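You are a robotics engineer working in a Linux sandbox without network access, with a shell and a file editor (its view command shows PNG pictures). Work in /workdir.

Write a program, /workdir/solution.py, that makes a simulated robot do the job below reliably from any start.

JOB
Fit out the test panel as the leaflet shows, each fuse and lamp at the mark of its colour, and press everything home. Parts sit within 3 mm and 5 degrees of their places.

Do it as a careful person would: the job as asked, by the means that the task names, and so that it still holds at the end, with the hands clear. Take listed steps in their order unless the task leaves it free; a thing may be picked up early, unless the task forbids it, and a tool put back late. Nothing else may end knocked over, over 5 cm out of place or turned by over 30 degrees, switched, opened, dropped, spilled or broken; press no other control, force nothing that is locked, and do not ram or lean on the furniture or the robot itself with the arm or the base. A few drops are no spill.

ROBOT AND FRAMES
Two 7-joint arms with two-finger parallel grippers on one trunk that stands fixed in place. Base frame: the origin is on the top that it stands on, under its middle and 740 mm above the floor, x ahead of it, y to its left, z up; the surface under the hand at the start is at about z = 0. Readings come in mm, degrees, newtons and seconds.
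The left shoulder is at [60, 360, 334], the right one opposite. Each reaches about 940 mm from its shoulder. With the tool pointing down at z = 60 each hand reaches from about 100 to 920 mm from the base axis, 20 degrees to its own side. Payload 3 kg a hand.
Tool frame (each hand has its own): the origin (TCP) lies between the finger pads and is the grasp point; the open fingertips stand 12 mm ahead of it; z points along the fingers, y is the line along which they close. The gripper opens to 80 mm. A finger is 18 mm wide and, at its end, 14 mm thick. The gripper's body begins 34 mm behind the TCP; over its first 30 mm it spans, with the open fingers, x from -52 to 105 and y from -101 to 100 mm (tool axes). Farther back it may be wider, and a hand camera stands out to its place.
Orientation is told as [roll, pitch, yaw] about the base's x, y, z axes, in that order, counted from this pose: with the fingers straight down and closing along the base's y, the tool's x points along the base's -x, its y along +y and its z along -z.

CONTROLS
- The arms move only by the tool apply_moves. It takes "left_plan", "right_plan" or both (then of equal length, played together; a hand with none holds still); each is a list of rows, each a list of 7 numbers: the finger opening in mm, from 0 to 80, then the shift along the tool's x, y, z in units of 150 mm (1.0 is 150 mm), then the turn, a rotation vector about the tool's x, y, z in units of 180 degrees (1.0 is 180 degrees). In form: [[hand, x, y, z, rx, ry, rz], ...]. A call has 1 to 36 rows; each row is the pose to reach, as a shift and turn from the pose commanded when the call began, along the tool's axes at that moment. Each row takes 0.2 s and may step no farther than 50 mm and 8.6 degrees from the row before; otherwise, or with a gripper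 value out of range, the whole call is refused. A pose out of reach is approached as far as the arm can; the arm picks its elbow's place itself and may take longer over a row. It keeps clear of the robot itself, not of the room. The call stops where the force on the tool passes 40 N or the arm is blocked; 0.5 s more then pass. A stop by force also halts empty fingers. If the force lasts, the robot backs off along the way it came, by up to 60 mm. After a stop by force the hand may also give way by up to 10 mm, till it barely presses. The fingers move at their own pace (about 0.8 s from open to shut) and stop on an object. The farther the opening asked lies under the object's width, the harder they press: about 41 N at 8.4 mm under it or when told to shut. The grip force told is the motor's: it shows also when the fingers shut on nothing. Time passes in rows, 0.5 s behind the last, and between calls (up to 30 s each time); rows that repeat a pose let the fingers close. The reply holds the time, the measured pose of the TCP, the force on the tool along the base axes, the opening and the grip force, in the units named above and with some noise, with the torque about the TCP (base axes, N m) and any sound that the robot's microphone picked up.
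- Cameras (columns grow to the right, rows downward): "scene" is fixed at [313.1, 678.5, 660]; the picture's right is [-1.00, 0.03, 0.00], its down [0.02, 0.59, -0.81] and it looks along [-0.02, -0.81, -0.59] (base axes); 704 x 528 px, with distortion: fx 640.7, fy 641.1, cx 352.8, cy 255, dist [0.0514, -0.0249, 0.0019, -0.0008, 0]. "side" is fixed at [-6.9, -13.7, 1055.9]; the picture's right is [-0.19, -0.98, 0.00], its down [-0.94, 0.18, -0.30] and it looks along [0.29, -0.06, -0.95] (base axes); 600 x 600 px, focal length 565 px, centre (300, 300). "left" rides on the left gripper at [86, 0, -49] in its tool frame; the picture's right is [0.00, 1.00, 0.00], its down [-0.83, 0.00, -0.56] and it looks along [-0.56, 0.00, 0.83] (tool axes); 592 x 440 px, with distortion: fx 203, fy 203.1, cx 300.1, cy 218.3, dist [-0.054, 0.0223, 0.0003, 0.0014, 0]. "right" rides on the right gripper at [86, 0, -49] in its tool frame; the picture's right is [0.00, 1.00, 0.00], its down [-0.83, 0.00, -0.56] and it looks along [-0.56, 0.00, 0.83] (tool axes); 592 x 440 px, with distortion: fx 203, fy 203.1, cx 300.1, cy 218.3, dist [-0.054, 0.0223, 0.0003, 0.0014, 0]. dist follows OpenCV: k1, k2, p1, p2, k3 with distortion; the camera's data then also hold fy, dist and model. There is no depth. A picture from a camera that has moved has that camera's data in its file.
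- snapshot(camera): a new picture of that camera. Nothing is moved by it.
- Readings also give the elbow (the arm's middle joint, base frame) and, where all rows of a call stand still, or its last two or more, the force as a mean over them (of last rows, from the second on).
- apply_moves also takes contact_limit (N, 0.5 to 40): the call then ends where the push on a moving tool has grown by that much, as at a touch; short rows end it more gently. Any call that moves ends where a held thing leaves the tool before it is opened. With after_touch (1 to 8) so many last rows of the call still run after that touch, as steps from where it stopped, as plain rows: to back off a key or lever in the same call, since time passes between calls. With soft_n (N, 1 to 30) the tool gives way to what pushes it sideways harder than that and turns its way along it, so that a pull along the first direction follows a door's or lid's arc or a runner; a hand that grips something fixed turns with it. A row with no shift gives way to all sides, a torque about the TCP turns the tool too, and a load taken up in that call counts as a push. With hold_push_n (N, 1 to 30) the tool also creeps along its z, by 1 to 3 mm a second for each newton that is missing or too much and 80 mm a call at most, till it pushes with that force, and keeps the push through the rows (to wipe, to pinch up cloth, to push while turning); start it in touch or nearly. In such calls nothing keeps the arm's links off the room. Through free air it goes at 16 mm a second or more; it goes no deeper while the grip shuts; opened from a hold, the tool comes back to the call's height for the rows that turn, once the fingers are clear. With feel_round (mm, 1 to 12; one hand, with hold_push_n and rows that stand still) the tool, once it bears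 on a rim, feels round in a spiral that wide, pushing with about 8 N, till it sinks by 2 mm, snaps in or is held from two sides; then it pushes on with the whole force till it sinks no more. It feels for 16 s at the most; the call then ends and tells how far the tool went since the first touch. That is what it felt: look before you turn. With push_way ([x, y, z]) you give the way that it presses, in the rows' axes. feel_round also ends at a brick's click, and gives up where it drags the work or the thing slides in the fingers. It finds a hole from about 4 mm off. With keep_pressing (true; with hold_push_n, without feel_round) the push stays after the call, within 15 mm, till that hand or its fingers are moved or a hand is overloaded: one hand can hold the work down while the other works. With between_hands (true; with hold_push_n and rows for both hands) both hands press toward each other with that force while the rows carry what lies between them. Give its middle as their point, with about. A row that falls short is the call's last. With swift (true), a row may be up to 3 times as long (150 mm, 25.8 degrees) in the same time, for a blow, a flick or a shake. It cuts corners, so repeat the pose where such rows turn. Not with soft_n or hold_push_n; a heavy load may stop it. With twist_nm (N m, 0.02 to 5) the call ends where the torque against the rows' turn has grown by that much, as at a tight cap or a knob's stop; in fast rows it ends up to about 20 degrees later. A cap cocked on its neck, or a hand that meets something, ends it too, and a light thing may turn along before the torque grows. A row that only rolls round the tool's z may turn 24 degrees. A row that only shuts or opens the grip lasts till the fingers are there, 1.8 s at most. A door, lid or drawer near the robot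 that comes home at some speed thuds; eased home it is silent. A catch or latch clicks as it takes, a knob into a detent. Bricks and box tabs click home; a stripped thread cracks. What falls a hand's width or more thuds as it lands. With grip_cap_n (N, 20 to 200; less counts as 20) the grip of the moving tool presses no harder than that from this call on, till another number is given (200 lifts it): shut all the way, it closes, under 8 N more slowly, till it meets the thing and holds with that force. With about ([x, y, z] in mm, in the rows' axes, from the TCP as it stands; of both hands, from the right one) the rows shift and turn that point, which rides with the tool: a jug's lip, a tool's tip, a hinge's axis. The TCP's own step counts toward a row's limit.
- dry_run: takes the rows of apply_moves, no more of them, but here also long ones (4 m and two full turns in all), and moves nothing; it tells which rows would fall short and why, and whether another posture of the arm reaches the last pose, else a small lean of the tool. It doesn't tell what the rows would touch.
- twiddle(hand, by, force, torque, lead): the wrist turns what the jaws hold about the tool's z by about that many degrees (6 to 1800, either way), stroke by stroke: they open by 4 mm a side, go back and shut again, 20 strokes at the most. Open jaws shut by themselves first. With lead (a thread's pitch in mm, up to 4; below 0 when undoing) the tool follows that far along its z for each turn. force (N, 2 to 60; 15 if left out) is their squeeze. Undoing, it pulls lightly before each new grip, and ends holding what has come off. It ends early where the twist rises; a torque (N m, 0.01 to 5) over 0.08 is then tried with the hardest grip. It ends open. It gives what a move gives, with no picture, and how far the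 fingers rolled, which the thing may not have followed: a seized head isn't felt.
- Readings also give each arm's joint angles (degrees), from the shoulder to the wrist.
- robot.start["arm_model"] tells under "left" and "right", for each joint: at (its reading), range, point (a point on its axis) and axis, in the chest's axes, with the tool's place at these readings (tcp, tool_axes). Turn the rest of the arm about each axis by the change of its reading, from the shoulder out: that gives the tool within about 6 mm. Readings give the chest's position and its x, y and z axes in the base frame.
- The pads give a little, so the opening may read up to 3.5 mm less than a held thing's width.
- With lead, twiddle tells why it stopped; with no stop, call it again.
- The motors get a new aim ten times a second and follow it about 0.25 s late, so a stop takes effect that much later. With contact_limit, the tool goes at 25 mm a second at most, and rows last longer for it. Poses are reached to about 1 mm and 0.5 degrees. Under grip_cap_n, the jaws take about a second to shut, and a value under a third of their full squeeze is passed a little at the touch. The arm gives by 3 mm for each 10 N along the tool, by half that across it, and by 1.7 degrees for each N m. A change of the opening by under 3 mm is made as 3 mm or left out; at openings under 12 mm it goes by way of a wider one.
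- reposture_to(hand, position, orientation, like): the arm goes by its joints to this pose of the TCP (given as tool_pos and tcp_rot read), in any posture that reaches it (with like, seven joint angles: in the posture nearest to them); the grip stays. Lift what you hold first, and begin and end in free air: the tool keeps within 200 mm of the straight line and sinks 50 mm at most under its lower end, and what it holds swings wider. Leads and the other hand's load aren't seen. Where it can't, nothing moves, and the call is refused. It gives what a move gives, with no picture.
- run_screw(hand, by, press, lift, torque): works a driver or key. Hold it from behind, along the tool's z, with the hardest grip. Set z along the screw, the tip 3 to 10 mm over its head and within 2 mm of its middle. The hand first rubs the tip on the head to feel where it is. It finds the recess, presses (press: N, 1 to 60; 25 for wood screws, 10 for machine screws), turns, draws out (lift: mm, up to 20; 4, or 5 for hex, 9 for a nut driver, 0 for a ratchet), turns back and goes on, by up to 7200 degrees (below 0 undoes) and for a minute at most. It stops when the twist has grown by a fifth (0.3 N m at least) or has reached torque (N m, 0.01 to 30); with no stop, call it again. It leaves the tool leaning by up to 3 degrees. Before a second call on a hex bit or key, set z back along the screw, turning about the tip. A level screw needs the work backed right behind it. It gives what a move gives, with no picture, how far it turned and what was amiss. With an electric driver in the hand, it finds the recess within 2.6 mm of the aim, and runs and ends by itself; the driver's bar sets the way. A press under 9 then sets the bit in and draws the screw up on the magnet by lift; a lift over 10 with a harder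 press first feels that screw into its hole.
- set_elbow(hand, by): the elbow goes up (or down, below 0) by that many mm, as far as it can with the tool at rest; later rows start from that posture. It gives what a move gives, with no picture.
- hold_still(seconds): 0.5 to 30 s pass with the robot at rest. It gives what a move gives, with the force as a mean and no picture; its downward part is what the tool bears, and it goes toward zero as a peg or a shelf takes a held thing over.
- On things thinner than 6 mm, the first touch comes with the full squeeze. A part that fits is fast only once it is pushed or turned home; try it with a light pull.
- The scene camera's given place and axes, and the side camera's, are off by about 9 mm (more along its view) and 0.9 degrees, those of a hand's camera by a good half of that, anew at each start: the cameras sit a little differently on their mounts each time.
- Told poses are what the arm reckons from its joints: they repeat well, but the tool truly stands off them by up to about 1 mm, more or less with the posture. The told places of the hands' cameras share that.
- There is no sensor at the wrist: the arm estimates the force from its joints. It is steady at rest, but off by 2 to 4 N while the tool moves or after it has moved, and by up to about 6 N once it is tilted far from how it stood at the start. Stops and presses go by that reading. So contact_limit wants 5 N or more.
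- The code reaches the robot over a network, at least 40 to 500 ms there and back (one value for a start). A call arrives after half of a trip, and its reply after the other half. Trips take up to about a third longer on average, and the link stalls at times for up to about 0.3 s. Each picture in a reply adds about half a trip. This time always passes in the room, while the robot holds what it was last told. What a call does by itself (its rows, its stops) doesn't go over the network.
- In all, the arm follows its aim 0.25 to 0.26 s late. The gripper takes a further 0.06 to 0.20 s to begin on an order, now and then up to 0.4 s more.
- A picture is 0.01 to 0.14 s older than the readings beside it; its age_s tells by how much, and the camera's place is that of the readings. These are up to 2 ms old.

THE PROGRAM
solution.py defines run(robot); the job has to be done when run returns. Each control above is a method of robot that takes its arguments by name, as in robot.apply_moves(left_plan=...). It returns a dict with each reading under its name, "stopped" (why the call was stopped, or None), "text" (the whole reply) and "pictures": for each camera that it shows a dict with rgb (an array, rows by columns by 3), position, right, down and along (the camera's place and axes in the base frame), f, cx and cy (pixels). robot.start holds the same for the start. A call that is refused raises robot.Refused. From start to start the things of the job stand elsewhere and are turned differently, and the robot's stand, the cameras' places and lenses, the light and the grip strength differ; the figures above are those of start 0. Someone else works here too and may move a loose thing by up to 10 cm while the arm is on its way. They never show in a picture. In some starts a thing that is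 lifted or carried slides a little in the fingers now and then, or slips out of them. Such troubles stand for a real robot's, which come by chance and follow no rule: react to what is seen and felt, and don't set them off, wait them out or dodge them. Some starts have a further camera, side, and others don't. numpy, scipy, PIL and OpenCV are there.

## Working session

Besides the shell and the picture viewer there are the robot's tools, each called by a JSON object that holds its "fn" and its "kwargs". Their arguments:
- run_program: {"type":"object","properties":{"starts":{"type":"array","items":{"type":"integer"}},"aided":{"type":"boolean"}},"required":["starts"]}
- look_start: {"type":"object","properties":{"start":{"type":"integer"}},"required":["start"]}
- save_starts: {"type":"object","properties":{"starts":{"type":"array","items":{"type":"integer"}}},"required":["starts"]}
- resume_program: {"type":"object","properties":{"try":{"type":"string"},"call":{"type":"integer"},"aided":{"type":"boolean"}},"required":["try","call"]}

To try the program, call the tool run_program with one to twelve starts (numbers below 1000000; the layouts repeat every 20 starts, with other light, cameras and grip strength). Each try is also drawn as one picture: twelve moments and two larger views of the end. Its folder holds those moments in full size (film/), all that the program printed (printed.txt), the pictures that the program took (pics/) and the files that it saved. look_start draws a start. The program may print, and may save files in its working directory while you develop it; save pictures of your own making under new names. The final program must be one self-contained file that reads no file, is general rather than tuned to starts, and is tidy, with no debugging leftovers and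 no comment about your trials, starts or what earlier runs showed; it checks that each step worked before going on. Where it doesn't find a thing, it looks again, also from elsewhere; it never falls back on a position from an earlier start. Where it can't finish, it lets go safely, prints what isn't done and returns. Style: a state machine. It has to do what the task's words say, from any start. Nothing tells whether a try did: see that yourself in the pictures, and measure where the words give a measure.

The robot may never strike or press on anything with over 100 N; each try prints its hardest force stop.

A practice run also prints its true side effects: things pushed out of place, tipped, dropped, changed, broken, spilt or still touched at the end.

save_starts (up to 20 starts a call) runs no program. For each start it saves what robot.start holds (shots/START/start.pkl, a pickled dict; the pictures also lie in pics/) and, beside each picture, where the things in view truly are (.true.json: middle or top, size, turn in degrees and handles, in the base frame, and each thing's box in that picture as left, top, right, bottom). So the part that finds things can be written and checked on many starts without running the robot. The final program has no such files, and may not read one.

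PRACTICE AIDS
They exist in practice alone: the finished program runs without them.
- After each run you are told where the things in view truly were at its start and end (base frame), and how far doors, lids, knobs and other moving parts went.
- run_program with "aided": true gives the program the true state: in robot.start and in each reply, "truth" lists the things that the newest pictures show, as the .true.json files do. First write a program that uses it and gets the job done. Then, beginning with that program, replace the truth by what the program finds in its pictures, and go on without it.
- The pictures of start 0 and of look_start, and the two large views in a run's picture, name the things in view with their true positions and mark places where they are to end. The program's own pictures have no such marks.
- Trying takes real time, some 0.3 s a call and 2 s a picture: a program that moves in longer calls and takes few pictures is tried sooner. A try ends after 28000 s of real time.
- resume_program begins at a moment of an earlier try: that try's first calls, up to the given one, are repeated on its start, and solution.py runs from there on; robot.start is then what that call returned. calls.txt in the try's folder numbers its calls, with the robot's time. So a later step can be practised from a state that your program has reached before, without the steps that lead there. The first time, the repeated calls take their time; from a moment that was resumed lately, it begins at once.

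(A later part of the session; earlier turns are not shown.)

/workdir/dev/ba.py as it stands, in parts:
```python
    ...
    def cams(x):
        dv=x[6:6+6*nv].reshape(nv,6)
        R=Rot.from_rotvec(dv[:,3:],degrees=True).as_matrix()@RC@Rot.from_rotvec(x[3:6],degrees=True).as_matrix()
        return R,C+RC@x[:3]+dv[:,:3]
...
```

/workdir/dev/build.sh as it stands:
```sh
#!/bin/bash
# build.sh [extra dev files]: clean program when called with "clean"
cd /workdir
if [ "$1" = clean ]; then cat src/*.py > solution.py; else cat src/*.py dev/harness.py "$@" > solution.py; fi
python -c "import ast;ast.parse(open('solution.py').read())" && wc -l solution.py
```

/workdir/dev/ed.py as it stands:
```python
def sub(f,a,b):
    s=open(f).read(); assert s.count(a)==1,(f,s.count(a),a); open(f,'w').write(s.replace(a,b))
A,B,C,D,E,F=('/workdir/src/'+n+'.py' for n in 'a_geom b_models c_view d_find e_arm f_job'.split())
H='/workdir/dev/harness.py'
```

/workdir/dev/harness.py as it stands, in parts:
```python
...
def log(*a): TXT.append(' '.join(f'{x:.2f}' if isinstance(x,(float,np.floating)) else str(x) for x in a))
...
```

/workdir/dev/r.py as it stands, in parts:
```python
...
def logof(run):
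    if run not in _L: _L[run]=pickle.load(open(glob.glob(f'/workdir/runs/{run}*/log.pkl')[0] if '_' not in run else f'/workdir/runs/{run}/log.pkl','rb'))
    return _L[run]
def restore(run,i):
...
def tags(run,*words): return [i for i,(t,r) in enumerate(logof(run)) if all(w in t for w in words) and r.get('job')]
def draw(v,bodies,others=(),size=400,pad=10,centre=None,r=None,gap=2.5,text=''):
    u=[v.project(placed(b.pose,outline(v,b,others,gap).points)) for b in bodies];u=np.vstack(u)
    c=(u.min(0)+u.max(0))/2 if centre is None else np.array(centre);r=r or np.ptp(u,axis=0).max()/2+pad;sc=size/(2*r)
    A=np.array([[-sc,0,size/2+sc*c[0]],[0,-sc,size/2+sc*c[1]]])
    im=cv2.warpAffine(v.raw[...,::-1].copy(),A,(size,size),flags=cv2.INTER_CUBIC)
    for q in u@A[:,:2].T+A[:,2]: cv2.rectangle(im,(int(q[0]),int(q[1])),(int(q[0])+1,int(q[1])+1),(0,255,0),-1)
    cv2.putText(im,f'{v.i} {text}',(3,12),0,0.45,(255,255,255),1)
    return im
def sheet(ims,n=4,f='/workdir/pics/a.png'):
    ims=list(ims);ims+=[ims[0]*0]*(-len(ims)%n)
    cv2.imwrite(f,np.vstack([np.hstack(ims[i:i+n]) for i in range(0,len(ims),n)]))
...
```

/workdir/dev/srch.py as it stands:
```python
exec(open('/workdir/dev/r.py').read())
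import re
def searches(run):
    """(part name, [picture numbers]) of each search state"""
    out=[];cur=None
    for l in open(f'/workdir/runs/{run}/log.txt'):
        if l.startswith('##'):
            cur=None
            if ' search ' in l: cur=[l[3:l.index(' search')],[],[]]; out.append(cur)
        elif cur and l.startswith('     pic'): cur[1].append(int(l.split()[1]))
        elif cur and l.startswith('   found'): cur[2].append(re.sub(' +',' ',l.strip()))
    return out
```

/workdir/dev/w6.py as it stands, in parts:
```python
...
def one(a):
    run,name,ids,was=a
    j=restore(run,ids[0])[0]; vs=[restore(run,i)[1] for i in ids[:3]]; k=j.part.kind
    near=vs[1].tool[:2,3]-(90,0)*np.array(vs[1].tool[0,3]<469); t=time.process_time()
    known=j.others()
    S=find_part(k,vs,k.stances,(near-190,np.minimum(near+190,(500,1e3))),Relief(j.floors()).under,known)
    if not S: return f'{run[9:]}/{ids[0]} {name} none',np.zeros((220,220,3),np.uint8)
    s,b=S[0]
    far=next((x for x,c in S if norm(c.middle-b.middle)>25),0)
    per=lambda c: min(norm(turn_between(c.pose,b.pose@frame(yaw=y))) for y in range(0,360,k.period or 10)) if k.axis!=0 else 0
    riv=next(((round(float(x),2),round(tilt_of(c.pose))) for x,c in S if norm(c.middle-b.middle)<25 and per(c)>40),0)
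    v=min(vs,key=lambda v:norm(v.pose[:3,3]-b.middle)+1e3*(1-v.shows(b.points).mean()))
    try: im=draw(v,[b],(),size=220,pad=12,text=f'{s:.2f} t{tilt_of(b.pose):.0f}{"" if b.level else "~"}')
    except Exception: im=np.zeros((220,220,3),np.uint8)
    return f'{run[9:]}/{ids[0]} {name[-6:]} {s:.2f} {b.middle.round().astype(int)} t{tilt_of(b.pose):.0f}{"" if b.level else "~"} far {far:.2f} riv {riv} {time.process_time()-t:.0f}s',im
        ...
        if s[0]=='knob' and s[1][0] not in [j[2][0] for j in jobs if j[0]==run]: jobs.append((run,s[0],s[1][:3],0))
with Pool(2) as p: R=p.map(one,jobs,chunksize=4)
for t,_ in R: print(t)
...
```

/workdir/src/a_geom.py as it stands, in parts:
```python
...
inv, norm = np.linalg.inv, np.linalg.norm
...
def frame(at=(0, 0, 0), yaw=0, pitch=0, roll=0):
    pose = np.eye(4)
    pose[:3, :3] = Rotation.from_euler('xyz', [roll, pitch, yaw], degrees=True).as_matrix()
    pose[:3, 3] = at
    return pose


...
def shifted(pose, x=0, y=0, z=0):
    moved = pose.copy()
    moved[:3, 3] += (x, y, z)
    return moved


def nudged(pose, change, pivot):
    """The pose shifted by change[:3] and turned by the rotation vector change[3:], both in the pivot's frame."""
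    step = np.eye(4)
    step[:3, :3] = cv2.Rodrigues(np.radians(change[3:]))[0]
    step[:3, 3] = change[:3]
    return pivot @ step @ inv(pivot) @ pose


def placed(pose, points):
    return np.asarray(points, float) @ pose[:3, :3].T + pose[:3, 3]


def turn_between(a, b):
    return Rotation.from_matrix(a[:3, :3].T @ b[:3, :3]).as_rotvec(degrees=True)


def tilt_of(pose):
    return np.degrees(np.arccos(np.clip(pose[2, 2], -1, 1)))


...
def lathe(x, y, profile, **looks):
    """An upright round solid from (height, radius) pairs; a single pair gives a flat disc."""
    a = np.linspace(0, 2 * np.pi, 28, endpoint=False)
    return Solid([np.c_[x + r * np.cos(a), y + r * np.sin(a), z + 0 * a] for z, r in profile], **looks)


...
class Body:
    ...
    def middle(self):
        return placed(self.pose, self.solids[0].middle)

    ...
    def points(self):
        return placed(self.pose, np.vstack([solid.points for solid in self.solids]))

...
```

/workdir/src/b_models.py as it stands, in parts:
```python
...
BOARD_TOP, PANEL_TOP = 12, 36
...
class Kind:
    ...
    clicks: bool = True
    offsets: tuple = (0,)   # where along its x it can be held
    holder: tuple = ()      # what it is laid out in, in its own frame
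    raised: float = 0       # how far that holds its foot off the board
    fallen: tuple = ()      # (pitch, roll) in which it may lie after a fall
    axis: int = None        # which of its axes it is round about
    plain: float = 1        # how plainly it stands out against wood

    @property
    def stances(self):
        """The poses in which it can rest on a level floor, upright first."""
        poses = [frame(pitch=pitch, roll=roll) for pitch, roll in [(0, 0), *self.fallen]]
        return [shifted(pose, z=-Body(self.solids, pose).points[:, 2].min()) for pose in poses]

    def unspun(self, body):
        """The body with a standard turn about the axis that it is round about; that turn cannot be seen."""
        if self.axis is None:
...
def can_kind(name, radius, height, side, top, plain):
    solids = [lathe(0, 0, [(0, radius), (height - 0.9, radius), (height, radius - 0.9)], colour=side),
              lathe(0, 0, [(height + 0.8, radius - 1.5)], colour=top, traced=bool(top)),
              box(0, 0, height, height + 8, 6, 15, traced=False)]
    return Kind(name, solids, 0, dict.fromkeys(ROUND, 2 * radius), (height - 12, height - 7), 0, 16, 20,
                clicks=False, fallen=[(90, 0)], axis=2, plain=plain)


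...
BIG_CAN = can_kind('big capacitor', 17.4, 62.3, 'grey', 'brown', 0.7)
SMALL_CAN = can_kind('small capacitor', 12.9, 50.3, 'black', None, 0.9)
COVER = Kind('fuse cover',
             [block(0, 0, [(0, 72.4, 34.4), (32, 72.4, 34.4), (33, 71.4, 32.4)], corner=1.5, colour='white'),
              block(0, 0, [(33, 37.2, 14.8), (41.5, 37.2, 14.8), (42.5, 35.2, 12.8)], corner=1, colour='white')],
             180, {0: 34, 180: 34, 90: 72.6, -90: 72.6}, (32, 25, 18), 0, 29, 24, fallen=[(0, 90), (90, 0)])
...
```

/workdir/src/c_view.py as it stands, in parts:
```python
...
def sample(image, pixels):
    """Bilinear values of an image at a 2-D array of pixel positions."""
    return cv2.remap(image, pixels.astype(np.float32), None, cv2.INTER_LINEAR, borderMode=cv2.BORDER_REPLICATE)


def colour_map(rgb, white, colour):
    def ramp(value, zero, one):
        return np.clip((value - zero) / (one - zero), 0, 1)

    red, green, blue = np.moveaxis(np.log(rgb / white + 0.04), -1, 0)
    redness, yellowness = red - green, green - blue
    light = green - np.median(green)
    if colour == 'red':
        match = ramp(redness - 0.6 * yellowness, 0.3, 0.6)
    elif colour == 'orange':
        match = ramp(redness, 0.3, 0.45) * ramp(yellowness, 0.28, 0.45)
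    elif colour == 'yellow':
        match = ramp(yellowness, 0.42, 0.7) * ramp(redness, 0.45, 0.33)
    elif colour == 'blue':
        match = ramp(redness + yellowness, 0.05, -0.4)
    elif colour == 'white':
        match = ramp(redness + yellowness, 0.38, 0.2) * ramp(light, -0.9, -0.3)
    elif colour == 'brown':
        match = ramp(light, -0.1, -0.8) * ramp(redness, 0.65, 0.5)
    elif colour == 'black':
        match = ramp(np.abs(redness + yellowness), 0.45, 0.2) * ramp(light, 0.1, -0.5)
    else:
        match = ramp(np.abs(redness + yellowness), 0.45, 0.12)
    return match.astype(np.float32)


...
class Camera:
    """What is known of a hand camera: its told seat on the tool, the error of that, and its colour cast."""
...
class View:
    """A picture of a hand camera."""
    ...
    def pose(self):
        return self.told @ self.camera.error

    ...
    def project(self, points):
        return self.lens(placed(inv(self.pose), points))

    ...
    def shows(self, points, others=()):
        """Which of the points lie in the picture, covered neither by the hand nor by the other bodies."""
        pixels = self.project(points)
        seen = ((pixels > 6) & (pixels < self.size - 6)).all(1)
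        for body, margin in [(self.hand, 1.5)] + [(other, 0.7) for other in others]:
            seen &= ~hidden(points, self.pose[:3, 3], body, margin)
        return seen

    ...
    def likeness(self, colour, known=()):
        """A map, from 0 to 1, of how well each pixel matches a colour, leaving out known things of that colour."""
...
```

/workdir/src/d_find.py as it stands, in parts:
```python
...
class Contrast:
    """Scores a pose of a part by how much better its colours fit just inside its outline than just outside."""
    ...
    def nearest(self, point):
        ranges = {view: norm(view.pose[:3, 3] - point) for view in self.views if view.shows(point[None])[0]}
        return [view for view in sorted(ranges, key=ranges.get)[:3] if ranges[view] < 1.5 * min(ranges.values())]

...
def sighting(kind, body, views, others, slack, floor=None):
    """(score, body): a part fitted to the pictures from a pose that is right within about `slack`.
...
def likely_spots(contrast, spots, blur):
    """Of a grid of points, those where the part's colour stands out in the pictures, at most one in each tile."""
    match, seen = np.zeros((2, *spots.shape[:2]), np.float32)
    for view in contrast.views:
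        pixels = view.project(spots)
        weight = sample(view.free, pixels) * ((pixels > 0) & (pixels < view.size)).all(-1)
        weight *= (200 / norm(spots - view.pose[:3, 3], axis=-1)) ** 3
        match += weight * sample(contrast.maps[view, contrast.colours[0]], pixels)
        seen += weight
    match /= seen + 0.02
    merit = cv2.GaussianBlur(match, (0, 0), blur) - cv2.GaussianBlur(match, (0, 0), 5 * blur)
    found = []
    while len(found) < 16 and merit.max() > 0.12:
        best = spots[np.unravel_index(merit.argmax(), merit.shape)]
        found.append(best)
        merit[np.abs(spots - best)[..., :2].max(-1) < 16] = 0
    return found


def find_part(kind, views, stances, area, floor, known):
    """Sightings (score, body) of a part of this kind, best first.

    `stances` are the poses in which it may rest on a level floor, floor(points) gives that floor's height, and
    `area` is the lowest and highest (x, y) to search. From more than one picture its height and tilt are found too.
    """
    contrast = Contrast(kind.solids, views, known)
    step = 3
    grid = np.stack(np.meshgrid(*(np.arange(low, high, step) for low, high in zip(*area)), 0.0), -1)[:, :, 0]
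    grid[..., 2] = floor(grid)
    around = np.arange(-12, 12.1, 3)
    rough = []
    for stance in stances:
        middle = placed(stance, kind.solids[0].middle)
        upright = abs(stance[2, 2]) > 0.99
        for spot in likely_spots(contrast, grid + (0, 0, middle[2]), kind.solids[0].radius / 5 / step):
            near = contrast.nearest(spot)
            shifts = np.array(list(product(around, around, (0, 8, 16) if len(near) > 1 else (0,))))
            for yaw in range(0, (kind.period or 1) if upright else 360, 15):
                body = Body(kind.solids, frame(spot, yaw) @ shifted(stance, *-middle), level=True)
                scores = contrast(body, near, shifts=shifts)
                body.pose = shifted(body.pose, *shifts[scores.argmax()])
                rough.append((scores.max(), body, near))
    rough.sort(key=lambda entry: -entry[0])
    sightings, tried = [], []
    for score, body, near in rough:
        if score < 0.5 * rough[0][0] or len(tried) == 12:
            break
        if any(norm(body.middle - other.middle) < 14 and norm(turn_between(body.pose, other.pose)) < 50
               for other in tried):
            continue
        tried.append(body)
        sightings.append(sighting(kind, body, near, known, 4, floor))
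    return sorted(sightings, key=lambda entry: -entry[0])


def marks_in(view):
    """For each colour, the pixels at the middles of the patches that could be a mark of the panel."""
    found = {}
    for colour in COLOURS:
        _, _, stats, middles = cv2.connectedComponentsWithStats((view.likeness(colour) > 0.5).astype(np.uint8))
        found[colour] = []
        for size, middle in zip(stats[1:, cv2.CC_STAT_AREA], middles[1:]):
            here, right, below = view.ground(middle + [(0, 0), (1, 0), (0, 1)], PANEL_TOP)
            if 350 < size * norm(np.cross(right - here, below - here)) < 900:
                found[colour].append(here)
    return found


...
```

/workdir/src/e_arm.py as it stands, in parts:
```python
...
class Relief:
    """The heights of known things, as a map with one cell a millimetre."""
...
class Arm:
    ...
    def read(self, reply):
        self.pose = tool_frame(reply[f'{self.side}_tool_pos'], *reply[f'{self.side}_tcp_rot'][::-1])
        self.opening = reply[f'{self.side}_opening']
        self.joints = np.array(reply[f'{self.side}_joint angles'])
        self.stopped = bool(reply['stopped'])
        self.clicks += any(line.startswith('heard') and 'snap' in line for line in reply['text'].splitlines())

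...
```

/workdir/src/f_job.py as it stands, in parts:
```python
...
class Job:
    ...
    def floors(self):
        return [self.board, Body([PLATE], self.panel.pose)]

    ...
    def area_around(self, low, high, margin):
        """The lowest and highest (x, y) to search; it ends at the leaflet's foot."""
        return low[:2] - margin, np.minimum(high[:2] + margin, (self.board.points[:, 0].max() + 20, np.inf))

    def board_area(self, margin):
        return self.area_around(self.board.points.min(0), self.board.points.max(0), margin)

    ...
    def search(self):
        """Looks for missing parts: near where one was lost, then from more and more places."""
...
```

```bash
cd /workdir; python - <<'E'
import sys; sys.path.insert(0,'/workdir/dev')
from ed import *
sub(C,"""    light = green - np.median(green)
""","""    light = green - np.median(green)
    dark = ramp(light, -0.1, -0.85) * ramp(redness, 0.65, 0.5)
""")
sub(C,"""        match = ramp(light, -0.1, -0.8) * ramp(redness, 0.65, 0.5)
""","""        match = dark
""")
sub(C,"match = ramp(np.abs(redness + yellowness), 0.45, 0.2) * ramp(light, 0.1, -0.5)","match = 0.6 * (dark + ramp(np.abs(redness + yellowness), 0.45, 0.2) * ramp(light, 0.1, -0.5))")
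E
cat > dev/y5.py <<'E'
exec(open('/workdir/dev/r.py').read())
ims=[]
for run,k,xy in [('015_start9',BIG_CAN,(325,-355)),('016_start9',BIG_CAN,(325,-355)),('016_start12',COVER,(400,160)),('016_start13',COVER,(400,160)),('016_start3',SMALL_CAN,(325,-435))]:
    L=logof(run); i0=tags(run,'approach')[0]; j,_=restore(run,i0); cams=L[i0][1]['job']['cams']; vs=[]
    for t,r in L[1:7]:
        side,p=list(r['pictures'].items())[0]; v=View(p,Camera(*cams[side]),80); v.raw=p['rgb']; v.i=0; vs.append(v)
    S=find_part(k,vs,[frame((0,0,k.raised))],j.board_area(0),Relief(j.floors()).under,[j.panel])
    c=Contrast(k.solids,vs,[j.panel]); b=Body(k.solids,frame((*xy,12)),True); near=c.nearest(b.middle)
    print(run,k.name,'true',round(sighting(k,b,near,[j.panel],3)[0],2),len(near),[(round(s,2),*q.middle.round().astype(int).tolist(),round(tilt_of(q.pose))) for s,q in S[:5]])
    for v in (near*3)[:3]:
        u=v.project(b.points); cc=(u.min(0)+u.max(0))/2; r=np.ptp(u,axis=0).max()/2+25
        ims.append(draw(v,[b],[],200,centre=cc,r=r,gap=6)); raw=v.raw
        v.raw=(np.dstack([v.likeness(k.solids[0].colour).clip(0,1)]*3)*255).astype('uint8'); ims.append(draw(v,[b],[],200,centre=cc,r=r,gap=6)); v.raw=raw
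sheet(ims,6)
E
python dev/y5.py
```

```text
015_start9 big capacitor true 0.58 3 [(0.29, 482, -275, 52, 0), (np.float64(0.26), 494, -226, 63, 10), (np.float64(0.24), 489, -167, 68, 6), (np.float64(0.24), 492, -153, 53, 5), (0.22, 380, 217, 52, 0)]
016_start9 big capacitor true 0.62 3 [(0.31, 490, -298, 41, 0), (0.28, 491, -225, 41, 0), (0.26, 480, -153, 52, 0), (np.float64(0.25), 487, -165, 52, 1), (0.23, 379, 217, 52, 0)]
016_start12 fuse cover true 0.81 3 [(0.79, 400, 94, 33, 0), (0.78, 400, 94, 33, 0), (0.72, 399, 224, 33, 0)]
016_start13 fuse cover true 0.71 3 [(np.float64(0.65), 400, 96, 32, 1), (np.float64(0.64), 400, 96, 32, 1), (0.64, 400, 227, 33, 0)]
016_start3 small capacitor true 0.73 3 [(0.74, 324, -436, 45, 0)]
```

View /workdir/pics/a.png

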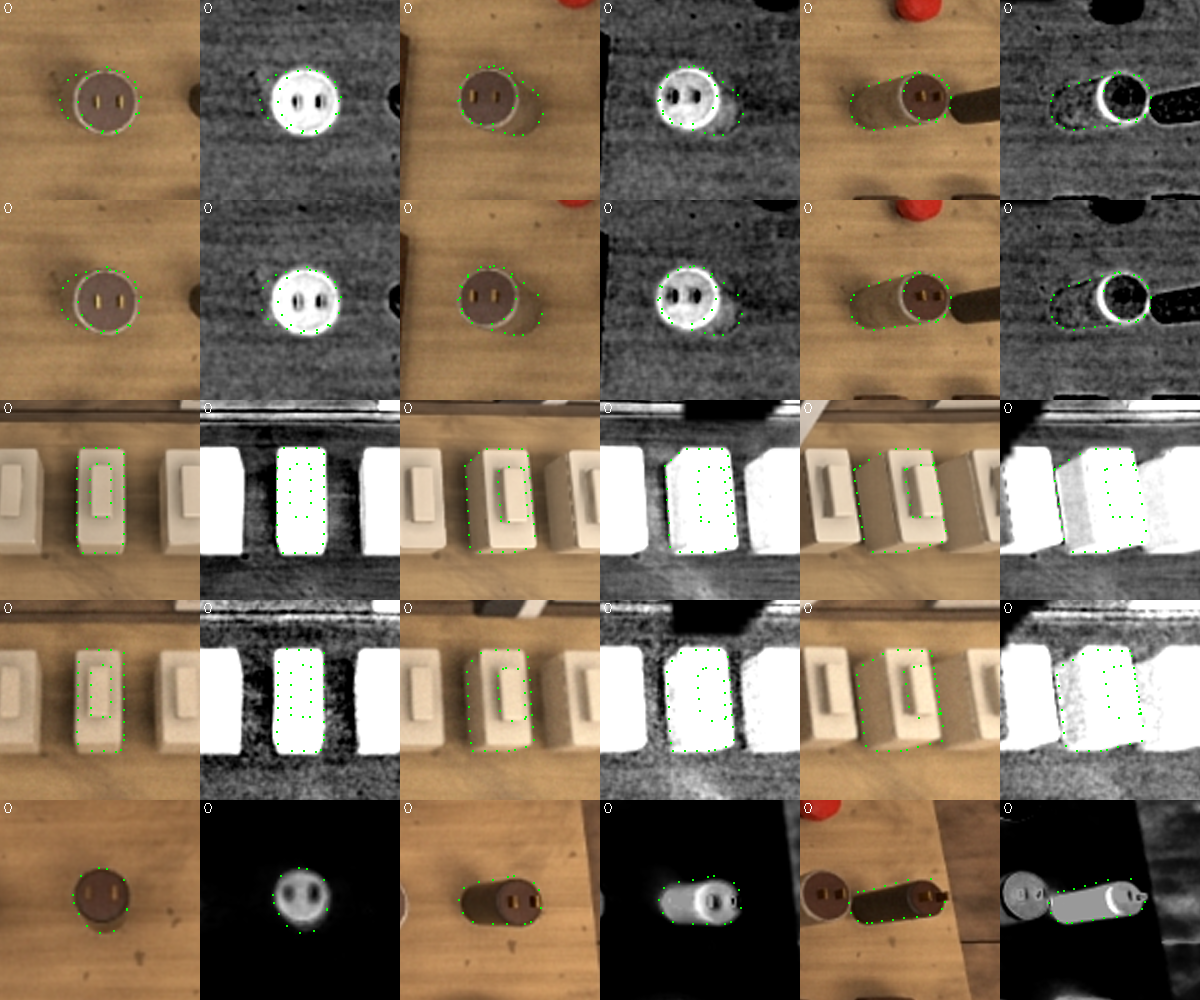

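```bash
cd /workdir; python - <<'E'
import sys; sys.path.insert(0,'/workdir/dev')
from ed import *
sub(D,'''    """Of a grid of points, those where the part's colour stands out in the pictures, at most one in each tile."""
''','''    """Of a grid of points, those where the part's colour stands out; what lies beyond its far edge is left out."""
''')
sub(D,"""        weight *= (200 / norm(spots - view.pose[:3, 3], axis=-1)) ** 3
""","""        eye = view.pose[:3, 3]
        rays = spots - eye
        weight *= eye[0] + rays[..., 0] * (BOARD_TOP - eye[2]) / rays[..., 2] < spots[..., 0].max()
        weight *= (200 / norm(rays, axis=-1)) ** 3
""")
sub(D,"while len(found) < 16 and merit.max() > 0.12:","while len(found) < 24 and merit.max() > 0.1:")
sub(F,"""it ends at the leaflet's foot.\"\"\"""","""it ends at the board's far edge, where the leaflet stands.\"\"\"""")
sub(F,"(self.board.points[:, 0].max() + 20, np.inf)","(self.board.points[:, 0].max() + 5, np.inf)")
E
timeout 570 python dev/y4.py sah capac,cover,relay | grep -v helddiff
```

```text
approach big 24 med 0.7 0.53@016:12/77 0.54@016:2/78 0.56@015:1/137
approach cover 30 med 1.01 0.86@019:12/54 0.92@019:12/41 0.94@016:9/40
approach relay 16 med 0.9 0.83@015:1/217 0.83@015:1/223 0.84@016:12/95
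approach small 18 med 0.64 0.54@019:12/90 0.55@019:12/78 0.55@019:12/85
false big 13 med -0.24 -0.3@016:0 -0.29@017:2 -0.28@017:3
false cover 13 med 0.0 0.0@015:1 0.0@015:9 0.0@016:0
false relay 13 med 0.0 -0.24@016:9 -0.22@015:9 0.0@015:1
false small 13 med 0.0 0.0@015:1 0.0@015:9 0.0@016:0
grasp big 9 med 0.8 0.55@019:12/119 0.64@016:2/80 0.67@015:1/205
grasp cover 28 med 0.85 0.74@015:1/57 0.77@015:1/51 0.78@016:3/36
grasp relay 16 med 0.88 0.75@016:3/96 0.76@016:3/90 0.81@015:1/218
grasp small 8 med 0.53 0.44@015:1/110 0.46@016:12/72 0.48@016:2/72
held big 27 med 0.8 0.67@019:12/121 0.7@016:12/79 0.7@016:12/80
held cover 81 med 0.63 0.51@015:1/64 0.51@016:3/37 0.54@015:1/46
held relay 48 med 0.82 0.74@016:2/95 0.76@016:12/98 0.76@016:13/98
held small 24 med 0.71 0.62@016:12/75 0.62@016:2/75 0.62@019:0/82
leaning big 4 med 1.0 1.0@016:13 1.0@017:12 1.0@017:2
leaning cover 4 med 1.0 1.0@016:0 1.0@016:13 1.0@016:2
leaning small 1 med 1.0 1.0@017:12
survey big 13 med 0.6 0.53@016:2 0.55@015:1 0.55@017:2
survey cover 39 med 0.76 0.64@016:13 0.65@016:13 0.67@015:1
survey relay 26 med 0.7 0.62@017:3 0.63@016:2 0.63@016:2
survey small 13 med 0.77 0.7@016:2 0.7@017:2 0.72@017:3
```

```bash
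cd /workdir; sed -i "s/'black', None, 0.9)/'black', None, 0.8)/" src/b_models.py; sed -i 's/(500,1e3)/(485,1e3)/' dev/w6.py; sed -i 's/^with Pool(2)/import os\njobs=[j for j in jobs if re.search(os.environ.get("K",""),j[1])]\nwith Pool(2)/' dev/w6.py; K='capac|relay' timeout 570 python dev/w6.py 017_start2 017_start3 017_start12
```

```text
2/228 acitor 0.82 [ 326 -433   44] t0 far 0.42 riv 0 5s
2/240 acitor 0.61 [ 385 -353   28] t90 far 0.43 riv (0.61, 90) 6s
2/300 relay 0.69 [ 235 -355   52] t0 far 0.30 riv (0.47, 90) 10s
2/312 relay 0.71 [ 235 -435   52] t0 far 0.32 riv (0.47, 89) 8s
3/234 acitor 0.73 [ 325 -436   44] t0 far 0.34 riv 0 5s
3/249 acitor 0.55 [ 325 -356   52] t0 far 0.35 riv 0 7s
3/277 relay 0.66 [ 241 -294   25] t90 far 0.00 riv (0.65, 90) 13s
3/291 relay 0.79 [ 227 -347   63] t1~ far 0.39 riv (0.61, 2) 14s
12/284 acitor 0.85 [ 319 -438   44] t0 far 0.40 riv 0 5s
12/299 acitor 0.66 [ 373 -310   28] t90 far 0.32 riv (0.6, 90) 5s
12/352 relay 0.51 [ 220 -298   25] t90 far 0.00 riv (0.48, 90) 11s
12/366 relay 0.70 [ 235 -356   52] t0 far 0.49 riv 0 15s
```

```bash
cd /workdir; cat > dev/y6.py <<'E'
exec(open('/workdir/dev/r.py').read())
ims=[]
for run,i0,c in [('017_start2',240,(385,-353,28)),('017_start12',299,(373,-310,28)),('017_start3',277,(241,-294,25)),('017_start12',352,(220,-298,25))]:
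    for i in range(i0,i0+6):
        j,v=restore(run,i); u=v.project(np.array([c],float))[0]; r=55*203/norm(v.pose[:3,3]-c)
        b=Body([lathe(0,0,[(0,.1)])],frame(c)); sc=220/(2*r); A=np.array([[-sc,0,110+sc*u[0]],[0,-sc,110+sc*u[1]]])
        im=cv2.warpAffine(v.raw[...,::-1].copy(),A,(220,220),flags=cv2.INTER_CUBIC); cv2.putText(im,f'{i} {v.tag.split()[-1]}',(3,12),0,.45,(255,255,255)); ims.append(im)
sheet(ims,6)
E
python dev/y6.py
```

```text
(no output)
```

View /workdir/pics/a.png

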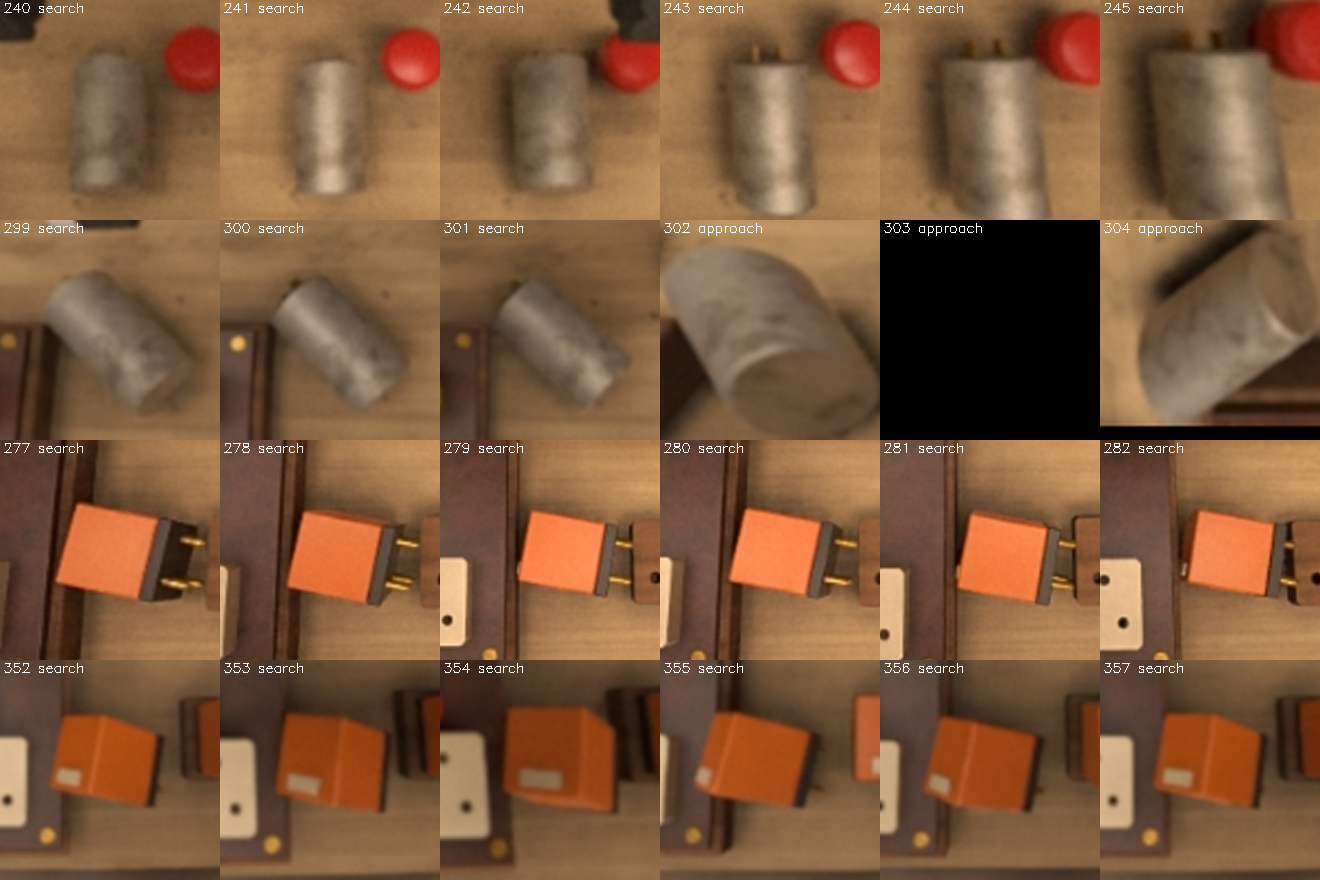

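```bash
cd /workdir; cat > dev/y7.py <<'E'
exec(open('/workdir/dev/r.py').read())
for run in ['019_start12','019_start0','016_start9','016_start2','016_start3','016_start13']:
  s=run
  for k,name,h,r in ((9,'small cap',50.3,12.9),(10,'big cap',62.3,17.4)):
    for st in ('approach','grasp'):
        t=tags(run,name,st)
        if not t: continue
        j,v=restore(run,t[0]); b=j.parts[k].body
        d=(v.pose[:3,3]-b.middle)[:2]; d/=norm(d)
        top=placed(b.pose,[(0,0,h+.8)])+[(*(d*x),0) for x in (0,3,5,7,9)]; side=b.middle+[(*(d*r),z) for z in (-15,-8,0,8)]
        o=[]
        for P in (top,side):
            c=np.median(sample(v.rgb,v.project(P)[None])[0],0); R,G,Bl=np.log(c/v.camera.white+.04)
            o.append(f'{R-G:.2f},{G-Bl:.2f},{G-np.median(np.log(v.rgb[...,1]/v.camera.white[1]+.04)):.1f}')
        s+=' | '+' / '.join(o)
  print(s)
E
python dev/y7.py
```

```text
019_start12 | 0.41,0.21,-1.0 / 0.19,0.25,-0.9 | 0.39,0.21,-1.1 / 0.13,0.16,-0.2 | 0.43,0.23,-0.9 / 0.14,0.16,-0.1
019_start0 | 0.40,0.20,-1.0 / 0.20,0.30,-0.9 | 0.42,0.18,-1.0 / 0.18,0.25,-1.0 | 0.37,0.15,-0.9 / 0.12,0.17,-0.2 | 0.40,0.25,-1.0 / 0.11,0.18,-0.2
016_start9 | 0.43,0.20,-1.1 / 0.19,0.23,-0.9 | 0.45,0.24,-1.1 / 0.21,0.20,-1.0 | 0.37,0.21,-1.0 / 0.14,0.15,-0.2 | 0.42,0.23,-1.0 / 0.14,0.17,-0.2
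016_start2 | 0.39,0.23,-1.0 / 0.17,0.27,-0.9 | 0.42,0.28,-1.0 / 0.18,0.27,-1.0 | 0.42,0.35,-1.1 / 0.12,0.16,-0.1 | 0.39,0.30,-1.1 / 0.13,0.20,-0.3
016_start3 | 0.38,0.24,-1.0 / 0.19,0.31,-1.0 | 0.43,0.24,-1.0 / 0.18,0.27,-1.0 | 0.34,0.25,-0.9 / 0.13,0.19,-0.1 | 0.43,0.29,-1.0 / 0.13,0.17,-0.1
016_start13 | 0.37,0.19,-1.0 / 0.19,0.25,-0.9 | 0.43,0.25,-1.1 / 0.19,0.24,-1.1 | 0.37,0.17,-1.0 / 0.13,0.15,-0.2 | 0.40,0.22,-1.0 / 0.13,0.16,-0.2
```

```bash
cd /workdir; python - <<'E'
import sys; sys.path.insert(0,'/workdir/dev')
from ed import *
sub(C,"""        match = dark
""","""        match = dark
    elif colour == 'maroon':
        match = dark * ramp(redness, 0.2, 0.34)
""")
sub(B,"'black', None, 0.8)","'black', 'maroon', 0.8)")
sub(B,"colour=top, traced=bool(top))","colour=top)")
E
timeout 570 python dev/y4.py sah small;  K='small' timeout 570 python dev/w6.py 017_start2 017_start3 017_start12
```

```text
approach small 18 med 0.85 0.73@019:12/78 0.73@019:12/90 0.75@019:12/80
false small 13 med 0.0 0.0@015:1 0.0@015:9 0.0@016:0
grasp small 8 med 0.79 0.66@016:12/72 0.71@016:3/72 0.72@015:1/110
held small 24 med 0.83 0.68@016:2/74 0.72@016:2/75 0.74@019:0/82
helddiff small 16 med -0.05 -0.15@016:13/80 -0.13@016:2/73 -0.12@016:12/73
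survey small 13 med 0.77 0.68@017:2 0.72@017:12 0.72@019:12
2/228 acitor 0.62 [ 326 -433   44] t0 far 0.36 riv 0 6s
3/234 acitor 0.63 [ 325 -436   44] t0 far 0.29 riv 0 6s
12/284 acitor 0.65 [ 319 -438   44] t0 far 0.33 riv 0 6s
```

```bash
cd /workdir; python - <<'E'
import sys; sys.path.insert(0,'/workdir/dev')
from ed import *
s=open(D).read()
a,b=s.index("    around = np.arange(-12, 12.1, 3)"),s.index("def marks_in")
s=s[:a]+'''    around = np.arange(-12, 12.1, 3)
    shifts = np.array(list(product(around, around, (0, 8, 16))))

    def best_of(poses, most):
        """Sightings from the poses that fit best once they are shifted a little."""
        rough, tried = [], []
        for pose in poses:
            body = Body(kind.solids, pose)
            scores = contrast(body, contrast.nearest(body.middle), shifts=shifts)
            rough.append((scores.max(), Body(kind.solids, shifted(pose, *shifts[scores.argmax()]))))
        rough.sort(key=lambda entry: -entry[0])
        for score, body in rough:
            alike = any(norm(body.middle - other.middle) < 14 and norm(turn_between(body.pose, other.pose)) < 50
                        for other in tried)
            if score > 0.5 * rough[0][0] and len(tried) < most and not alike:
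                tried.append(body)
        return [sighting(kind, body, contrast.nearest(body.middle), known, 4, floor) for body in tried]

    poses = []
    for stance in stances:
        middle = placed(stance, kind.solids[0].middle)
        yaws = range(0, (kind.period or 1) if abs(stance[2, 2]) > 0.99 else 360, 15)
        spots = likely_spots(contrast, grid + (0, 0, middle[2]), kind.solids[0].radius / 5 / step)
        poses += [frame(spot, yaw) @ shifted(stance, *-middle) for spot, yaw in product(spots, yaws)]
    sightings = sorted(best_of(poses, 12), key=lambda entry: -entry[0])
    if sightings and sightings[0][0] < 0.75:
        leans = list(product((-40, -20, 0, 20, 40), repeat=2))
        sightings += best_of([nudged(body.pose, np.array([0, 0, 0, *lean, 0.0]), frame(body.middle))
                              for (_, body), lean in product(sightings[:4], leans)], 4)
    return sorted(sightings, key=lambda entry: -entry[0])


'''+s[b:]
open(D,'w').write(s)
sub(D,"""`area` is the lowest and highest (x, y) to search. From more than one picture its height and tilt are found too.
""","""`area` is the lowest and highest (x, y) to search. If none of the stances fits well, leaning poses are tried.
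""")
sub(D,"""    @property""" if False else "ranges = {view: norm(view.pose[:3, 3] - point) for view in self.views if view.shows(point[None])[0]}","ranges = {view: norm(view.pose[:3, 3] - point) for view in self.views if view.shows(point[None])[0]}")
E
timeout 580 python dev/w6.py 017_start2 017_start3 017_start12
```

```text
2/20 e fuse 0.76 [280 226  23] t0 far 0.00 riv 0 1s
2/32 w fuse 0.81 [280  95  23] t0 far 0.00 riv 0 1s
2/48 d fuse 0.82 [279 161  23] t0 far 0.00 riv 0 1s
2/65  cover 0.82 [401 160  33] t0 far 0.00 riv (0.69, 90) 15s
2/78  cover 0.79 [399  96  33] t0 far 0.36 riv (0.69, 90) 15s
2/117  cover 0.82 [397 120  33] t0~ far 0.50 riv (0.69, 90) 13s
2/177 e lamp 0.23 [ 69 273  30] t0 far 0.14 riv (0.23, 90) 3s
2/203 w lamp 0.79 [490 -38  11] t90 far 0.35 riv (0.52, 116) 4s
2/216 d lamp 0.93 [283  71  22] t90 far 0.00 riv (0.54, 90) 1s
2/228 acitor 0.62 [ 326 -433   44] t0 far 0.36 riv 0 8s
2/240 acitor 0.61 [ 385 -353   28] t90 far 0.43 riv (0.61, 90) 9s
2/257 knob 0.94 [ 294 -338   19] t180 far 0.00 riv (0.68, 5) 3s
2/300 relay 0.70 [ 235 -355   52] t0 far 0.30 riv (0.47, 90) 12s
2/312 relay 0.71 [ 235 -435   52] t0 far 0.32 riv (0.5, 90) 10s
2/275 knob 0.77 [ 251 -196   50] t60 far 0.00 riv (0.68, 16) 2s
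3/24 e fuse 0.82 [277 226  23] t0 far 0.00 riv 0 1s
3/37 w fuse 0.89 [274  59  18] t0 far 0.19 riv 0 1s
3/49 d fuse 0.81 [280 160  23] t0 far 0.00 riv 0 1s
3/61  cover 0.89 [401 160  33] t0 far 0.00 riv (0.71, 90) 15s
3/73  cover 0.89 [405  96  33] t0 far 0.36 riv (0.74, 90) 16s
3/80  cover 0.86 [377 117  28] t90 far 0.00 riv (0.71, 90) 12s
3/120  cover 0.89 [401 226  33] t0 far 0.00 riv (0.67, 90) 15s
3/132 e lamp 0.87 [205 160  41] t0 far 0.00 riv (0.47, 106) 2s
3/144 w lamp 0.95 [204 225  41] t0 far 0.00 riv (0.51, 109) 2s
3/156 d lamp 0.82 [ 75 110  11] t90 far 0.00 riv (0.65, 90) 1s
3/234 acitor 0.63 [ 325 -436   44] t0 far 0.32 riv 0 7s
3/249 acitor 0.55 [ 325 -356   52] t0 far 0.30 riv 0 9s
3/264 knob 0.92 [ 388 -366   29] t0 far 0.00 riv (0.85, 45) 2s
3/277 relay 0.66 [ 241 -294   25] t90 far 0.00 riv (0.65, 90) 15s
3/291 relay 0.79 [ 227 -347   63] t1~ far 0.39 riv (0.61, 2) 15s
12/20 e fuse 0.82 [281 225  23] t0 far 0.00 riv 0 1s
12/33 w fuse 0.91 [240 -17  50] t20~ far 0.12 riv 0 1s
12/46 d fuse 0.87 [397  45  18] t0 far 0.00 riv 0 1s
12/59  cover 0.77 [313  62  34] t74~ far 0.00 riv (0.72, 105) 17s
12/95  cover 0.82 [399  96  33] t0 far 0.34 riv (0.69, 90) 16s
12/107  cover 0.79 [394 213  33] t0 far 0.00 riv (0.66, 90) 15s
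12/171 e lamp 0.49 [377 148  41] t0 far 0.00 riv 0 1s
12/241 yellow lamp none
12/272 d lamp 0.74 [235  61  22] t91~ far 0.00 riv (0.48, 79) 2s
12/284 acitor 0.65 [ 319 -438   44] t0 far 0.33 riv 0 7s
12/299 acitor 0.66 [ 373 -310   28] t90 far 0.32 riv (0.6, 90) 8s
12/318 knob 0.98 [ 373 -443   19] t180 far 0.00 riv (0.72, 8) 2s
12/352 relay 0.51 [ 220 -298   25] t90 far 0.00 riv (0.48, 90) 14s
12/366 relay 0.80 [ 225 -288   42] t52~ far 0.70 riv (0.75, 53) 18s
12/312 knob 0.92 [ 410 -395   29] t0 far 0.00 riv (0.76, 168) 2s
12/342 knob 0.80 [ 247 -223   50] t60 far 0.00 riv (0.65, 0) 2s
```

```bash
cd /workdir; dev/build.sh dev/inj.py
```

```text
1744 solution.py
```

{"fn": "run_program", "kwargs": {"starts": [2,12]}}

```text
start 2: the program ran to its end; ended at 1954 s after 1607 calls; force stops 0; side effects: none; picture: runs/020_start2/film.png
truly, at the start (base frame, mm): big can capacitor middle [325.0, -355.0, 47.0], turned -90.0 degrees; small can capacitor middle [325.0, -435.0, 41.0], turned -90.0 degrees; red fuse middle [280.0, 159.0, 24.0], turned -90.0 degrees; yellow fuse middle [280.0, 94.0, 24.0], turned -90.0 degrees; blue fuse middle [280.0, 224.0, 24.0], turned -90.0 degrees; porcelain fuse cover middle [400.0, 225.0, 33.0], turned -90.0 degrees; porcelain fuse cover middle [400.0, 160.0, 33.0], turned -90.0 degrees; porcelain fuse cover middle [400.0, 95.0, 33.0], turned -90.0 degrees; red pilot lamp middle [205.0, 95.0, 31.0], turned -90.0 degrees; yellow pilot lamp middle [205.0, 225.0, 31.0], turned -90.0 degrees; blue pilot lamp middle [205.0, 160.0, 31.0], turned -90.0 degrees; mushroom knob middle [410.0, -395.0, 25.0], turned -90.0 degrees; plug-in relay middle [235.0, -355.0, 40.0], turned -90.0 degrees; plug-in relay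 middle [235.0, -435.0, 40.0], turned -90.0 degrees; test panel leaflet middle [599.0, -112.0, 133.0], turned -91.0 degrees
truly, at the end (base frame, mm): big can capacitor middle [332.0, 218.0, 30.0], turned 152.0 degrees; small can capacitor middle [685.0, -388.0, 13.0], turned -5.0 degrees; red fuse middle [241.0, 2.0, 56.0], turned -90.0 degrees; yellow fuse middle [241.0, -56.0, 56.0], turned 90.0 degrees; blue fuse middle [241.0, -114.0, 56.0], turned -90.0 degrees; porcelain fuse cover middle [240.0, -56.0, 57.0], turned -90.0 degrees; porcelain fuse cover middle [240.0, -114.0, 57.0], turned -90.0 degrees; porcelain fuse cover middle [240.0, 2.0, 57.0], turned -90.0 degrees; red pilot lamp middle [338.0, 2.0, 56.0], turned -64.0 degrees; yellow pilot lamp middle [338.0, -56.0, 56.0], turned -60.0 degrees; blue pilot lamp middle [338.0, -114.0, 56.0], turned -24.0 degrees; mushroom knob middle [278.0, -210.0, 59.0], turned -88.0 degrees; plug-in relay middle [243.0, -309.0, 30.0], turned -106.0 degrees; plug-in relay middle [218.0, -178.0, 65.0], turned -90.0 degrees; towel middle [123.0, 600.0, 20.0], its own corners [[53.0, 643.0, 1.0], [10.0, 548.0, 16.0], [268.0, 559.0, 1.0], [219.0, 689.0, 1.0]], 28% lying open; test panel middle [280.0, -120.0, 36.0], turned -90.0 degrees
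All parts are fitted and pressed home.
blue fuse: PAGLXPS(280,225,23 t0 h1)R+=
yellow fuse: PAGLXPS(280,75,18 t0 h1)R+=
red fuse: PAGLXPS(280,159,23 t0 h1)R+=
fuse cover: PRAGLXPS(402,163,33 t0 h1)+=
fuse cover: PAGLXPS(397,224,33 t0 h1)+=
fuse cover: +XPS(345,62,33 t0 h0)+=
blue lamp: +XPS(244,77,41 t0 h0)+=
yellow lamp: PRAGLCXPS(214,207,56 t1 h-0~)+=
red lamp: PAGLXPS(199,103,51 t16 h1~)PA+=
small capacitor: PRAGLCXPS(18,-779,45 t136 h-121~)PA!PS(359,-9,47 t90 h90)P!
big capacitor: PSPAPA!PS(324,-326,29 t90 h-87)PAPRAPRAPAPRAPRAPRAPRAPAPRA+XPS(335,223,29 t85 h64~)PGIVEUP
small capacitor: PR!
small capacitor: PS(493,-112,13 t90 h90)P!
small capacitor: PGIVEUP
knob: PSPAGLXPS(412,-398,29 t0 h-0)+=
relay: PAGPAGLXPS(237,-431,61 t1 h1~)+=
relay: PAGLXPS(266,-399,28 t107 h-71~)+DPAPA!PS(357,-532,17 t110 h-91~)+D+D+BPRAPR!
relay: PS(244,-309,30 t105 h74~)PGIVEUP

start 12: the program ran to its end; ended at 1234 s after 808 calls; force stops 0; side effects: none; picture: runs/020_start12/film.png
truly, at the start (base frame, mm): big can capacitor middle [325.0, -355.0, 47.0], turned -90.0 degrees; small can capacitor middle [325.0, -435.0, 41.0], turned -90.0 degrees; red fuse middle [280.0, 159.0, 24.0], turned -90.0 degrees; yellow fuse middle [280.0, 94.0, 24.0], turned -90.0 degrees; blue fuse middle [280.0, 224.0, 24.0], turned -90.0 degrees; porcelain fuse cover middle [400.0, 225.0, 33.0], turned -90.0 degrees; porcelain fuse cover middle [400.0, 160.0, 33.0], turned -90.0 degrees; porcelain fuse cover middle [400.0, 95.0, 33.0], turned -90.0 degrees; red pilot lamp middle [205.0, 95.0, 31.0], turned -90.0 degrees; yellow pilot lamp middle [205.0, 225.0, 31.0], turned -90.0 degrees; blue pilot lamp middle [205.0, 160.0, 31.0], turned -90.0 degrees; mushroom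 knob middle [410.0, -395.0, 25.0], turned -90.0 degrees; plug-in relay middle [235.0, -355.0, 40.0], turned -90.0 degrees; plug-in relay middle [235.0, -435.0, 40.0], turned -90.0 degrees; test panel leaflet middle [595.0, -120.0, 133.0], turned -90.0 degrees; panel parts board middle [325.0, -120.0, 13.0], turned -90.0 degrees
truly, at the end (base frame, mm): big can capacitor middle [338.0, -179.0, 71.0], turned -75.0 degrees; small can capacitor middle [337.0, -242.0, 65.0], turned -75.0 degrees; red fuse middle [255.0, 77.0, 19.0], turned 68.0 degrees; yellow fuse middle [254.0, -27.0, 43.0], turned 90.0 degrees; blue fuse middle [240.0, -114.0, 56.0], turned 90.0 degrees; porcelain fuse cover middle [240.0, -56.0, 57.0], turned -90.0 degrees; porcelain fuse cover middle [240.0, -114.0, 57.0], turned -90.0 degrees; porcelain fuse cover middle [240.0, 2.0, 57.0], turned -90.0 degrees; red pilot lamp middle [338.0, 2.0, 56.0], turned -134.0 degrees; yellow pilot lamp middle [338.0, -56.0, 56.0], turned -89.0 degrees; blue pilot lamp middle [181.0, 52.0, 23.0], turned -110.0 degrees; mushroom knob middle [278.0, -210.0, 59.0], turned -90.0 degrees; plug-in relay middle [218.0, -242.0, 65.0], turned -90.0 degrees; plug-in relay middle [218.0, -178.0, 65.0], turned -90.0 degrees; towel middle [123.0, 600.0, 20.0], its own corners [[53.0, 642.0, 1.0], [11.0, 548.0, 16.0], [268.0, 559.0, 1.0], [219.0, 688.0, 1.0]], 28% lying open; test panel middle [280.0, -120.0, 36.0], turned -90.0 degrees
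All parts are fitted and pressed home.
blue fuse: PAGLXPS(281,220,28 t5 h14~)+=
yellow fuse: +XPS(254,-19,41 t0 h179)P!
red fuse: PS+XPS(252,72,18 t0 h153)P!
yellow fuse: PSP!
red fuse: PSP!
yellow fuse: PSP!
red fuse: PSP!
yellow fuse: PGIVEUP
red fuse: PGIVEUP
fuse cover: PS+XPS(277,-57,62 t8 h-1~)+=
fuse cover: PAGLXPS(400,224,33 t0 h-0)+=
fuse cover: PAGLXPS(399,95,33 t0 h0)+=
blue lamp: +XPS(191,48,22 t90 h-23)P!
yellow lamp: PS+XPS(213,210,55 t1 h-0~)+=
red lamp: +XPS(255,45,39 t36 h-1~)PRAGLC=
blue lamp: P!
blue lamp: PS(191,47,22 t90 h-21)P!
blue lamp: PGIVEUP
small capacitor: PSPAGLXPS(325,-435,44 t0 h0)+=
big capacitor: PAGLXPS(327,-356,52 t0 h-0)+=
knob: PAGLXPS(411,-395,29 t0 h4)+=
relay: PAGLXPS(259,-496,25 t90 h-85)+XPS(337,-537,17 t90 h-18)+D+DPA+=
relay: PAGLXPS(236,-356,52 t0 h0)+=
: ZR
```

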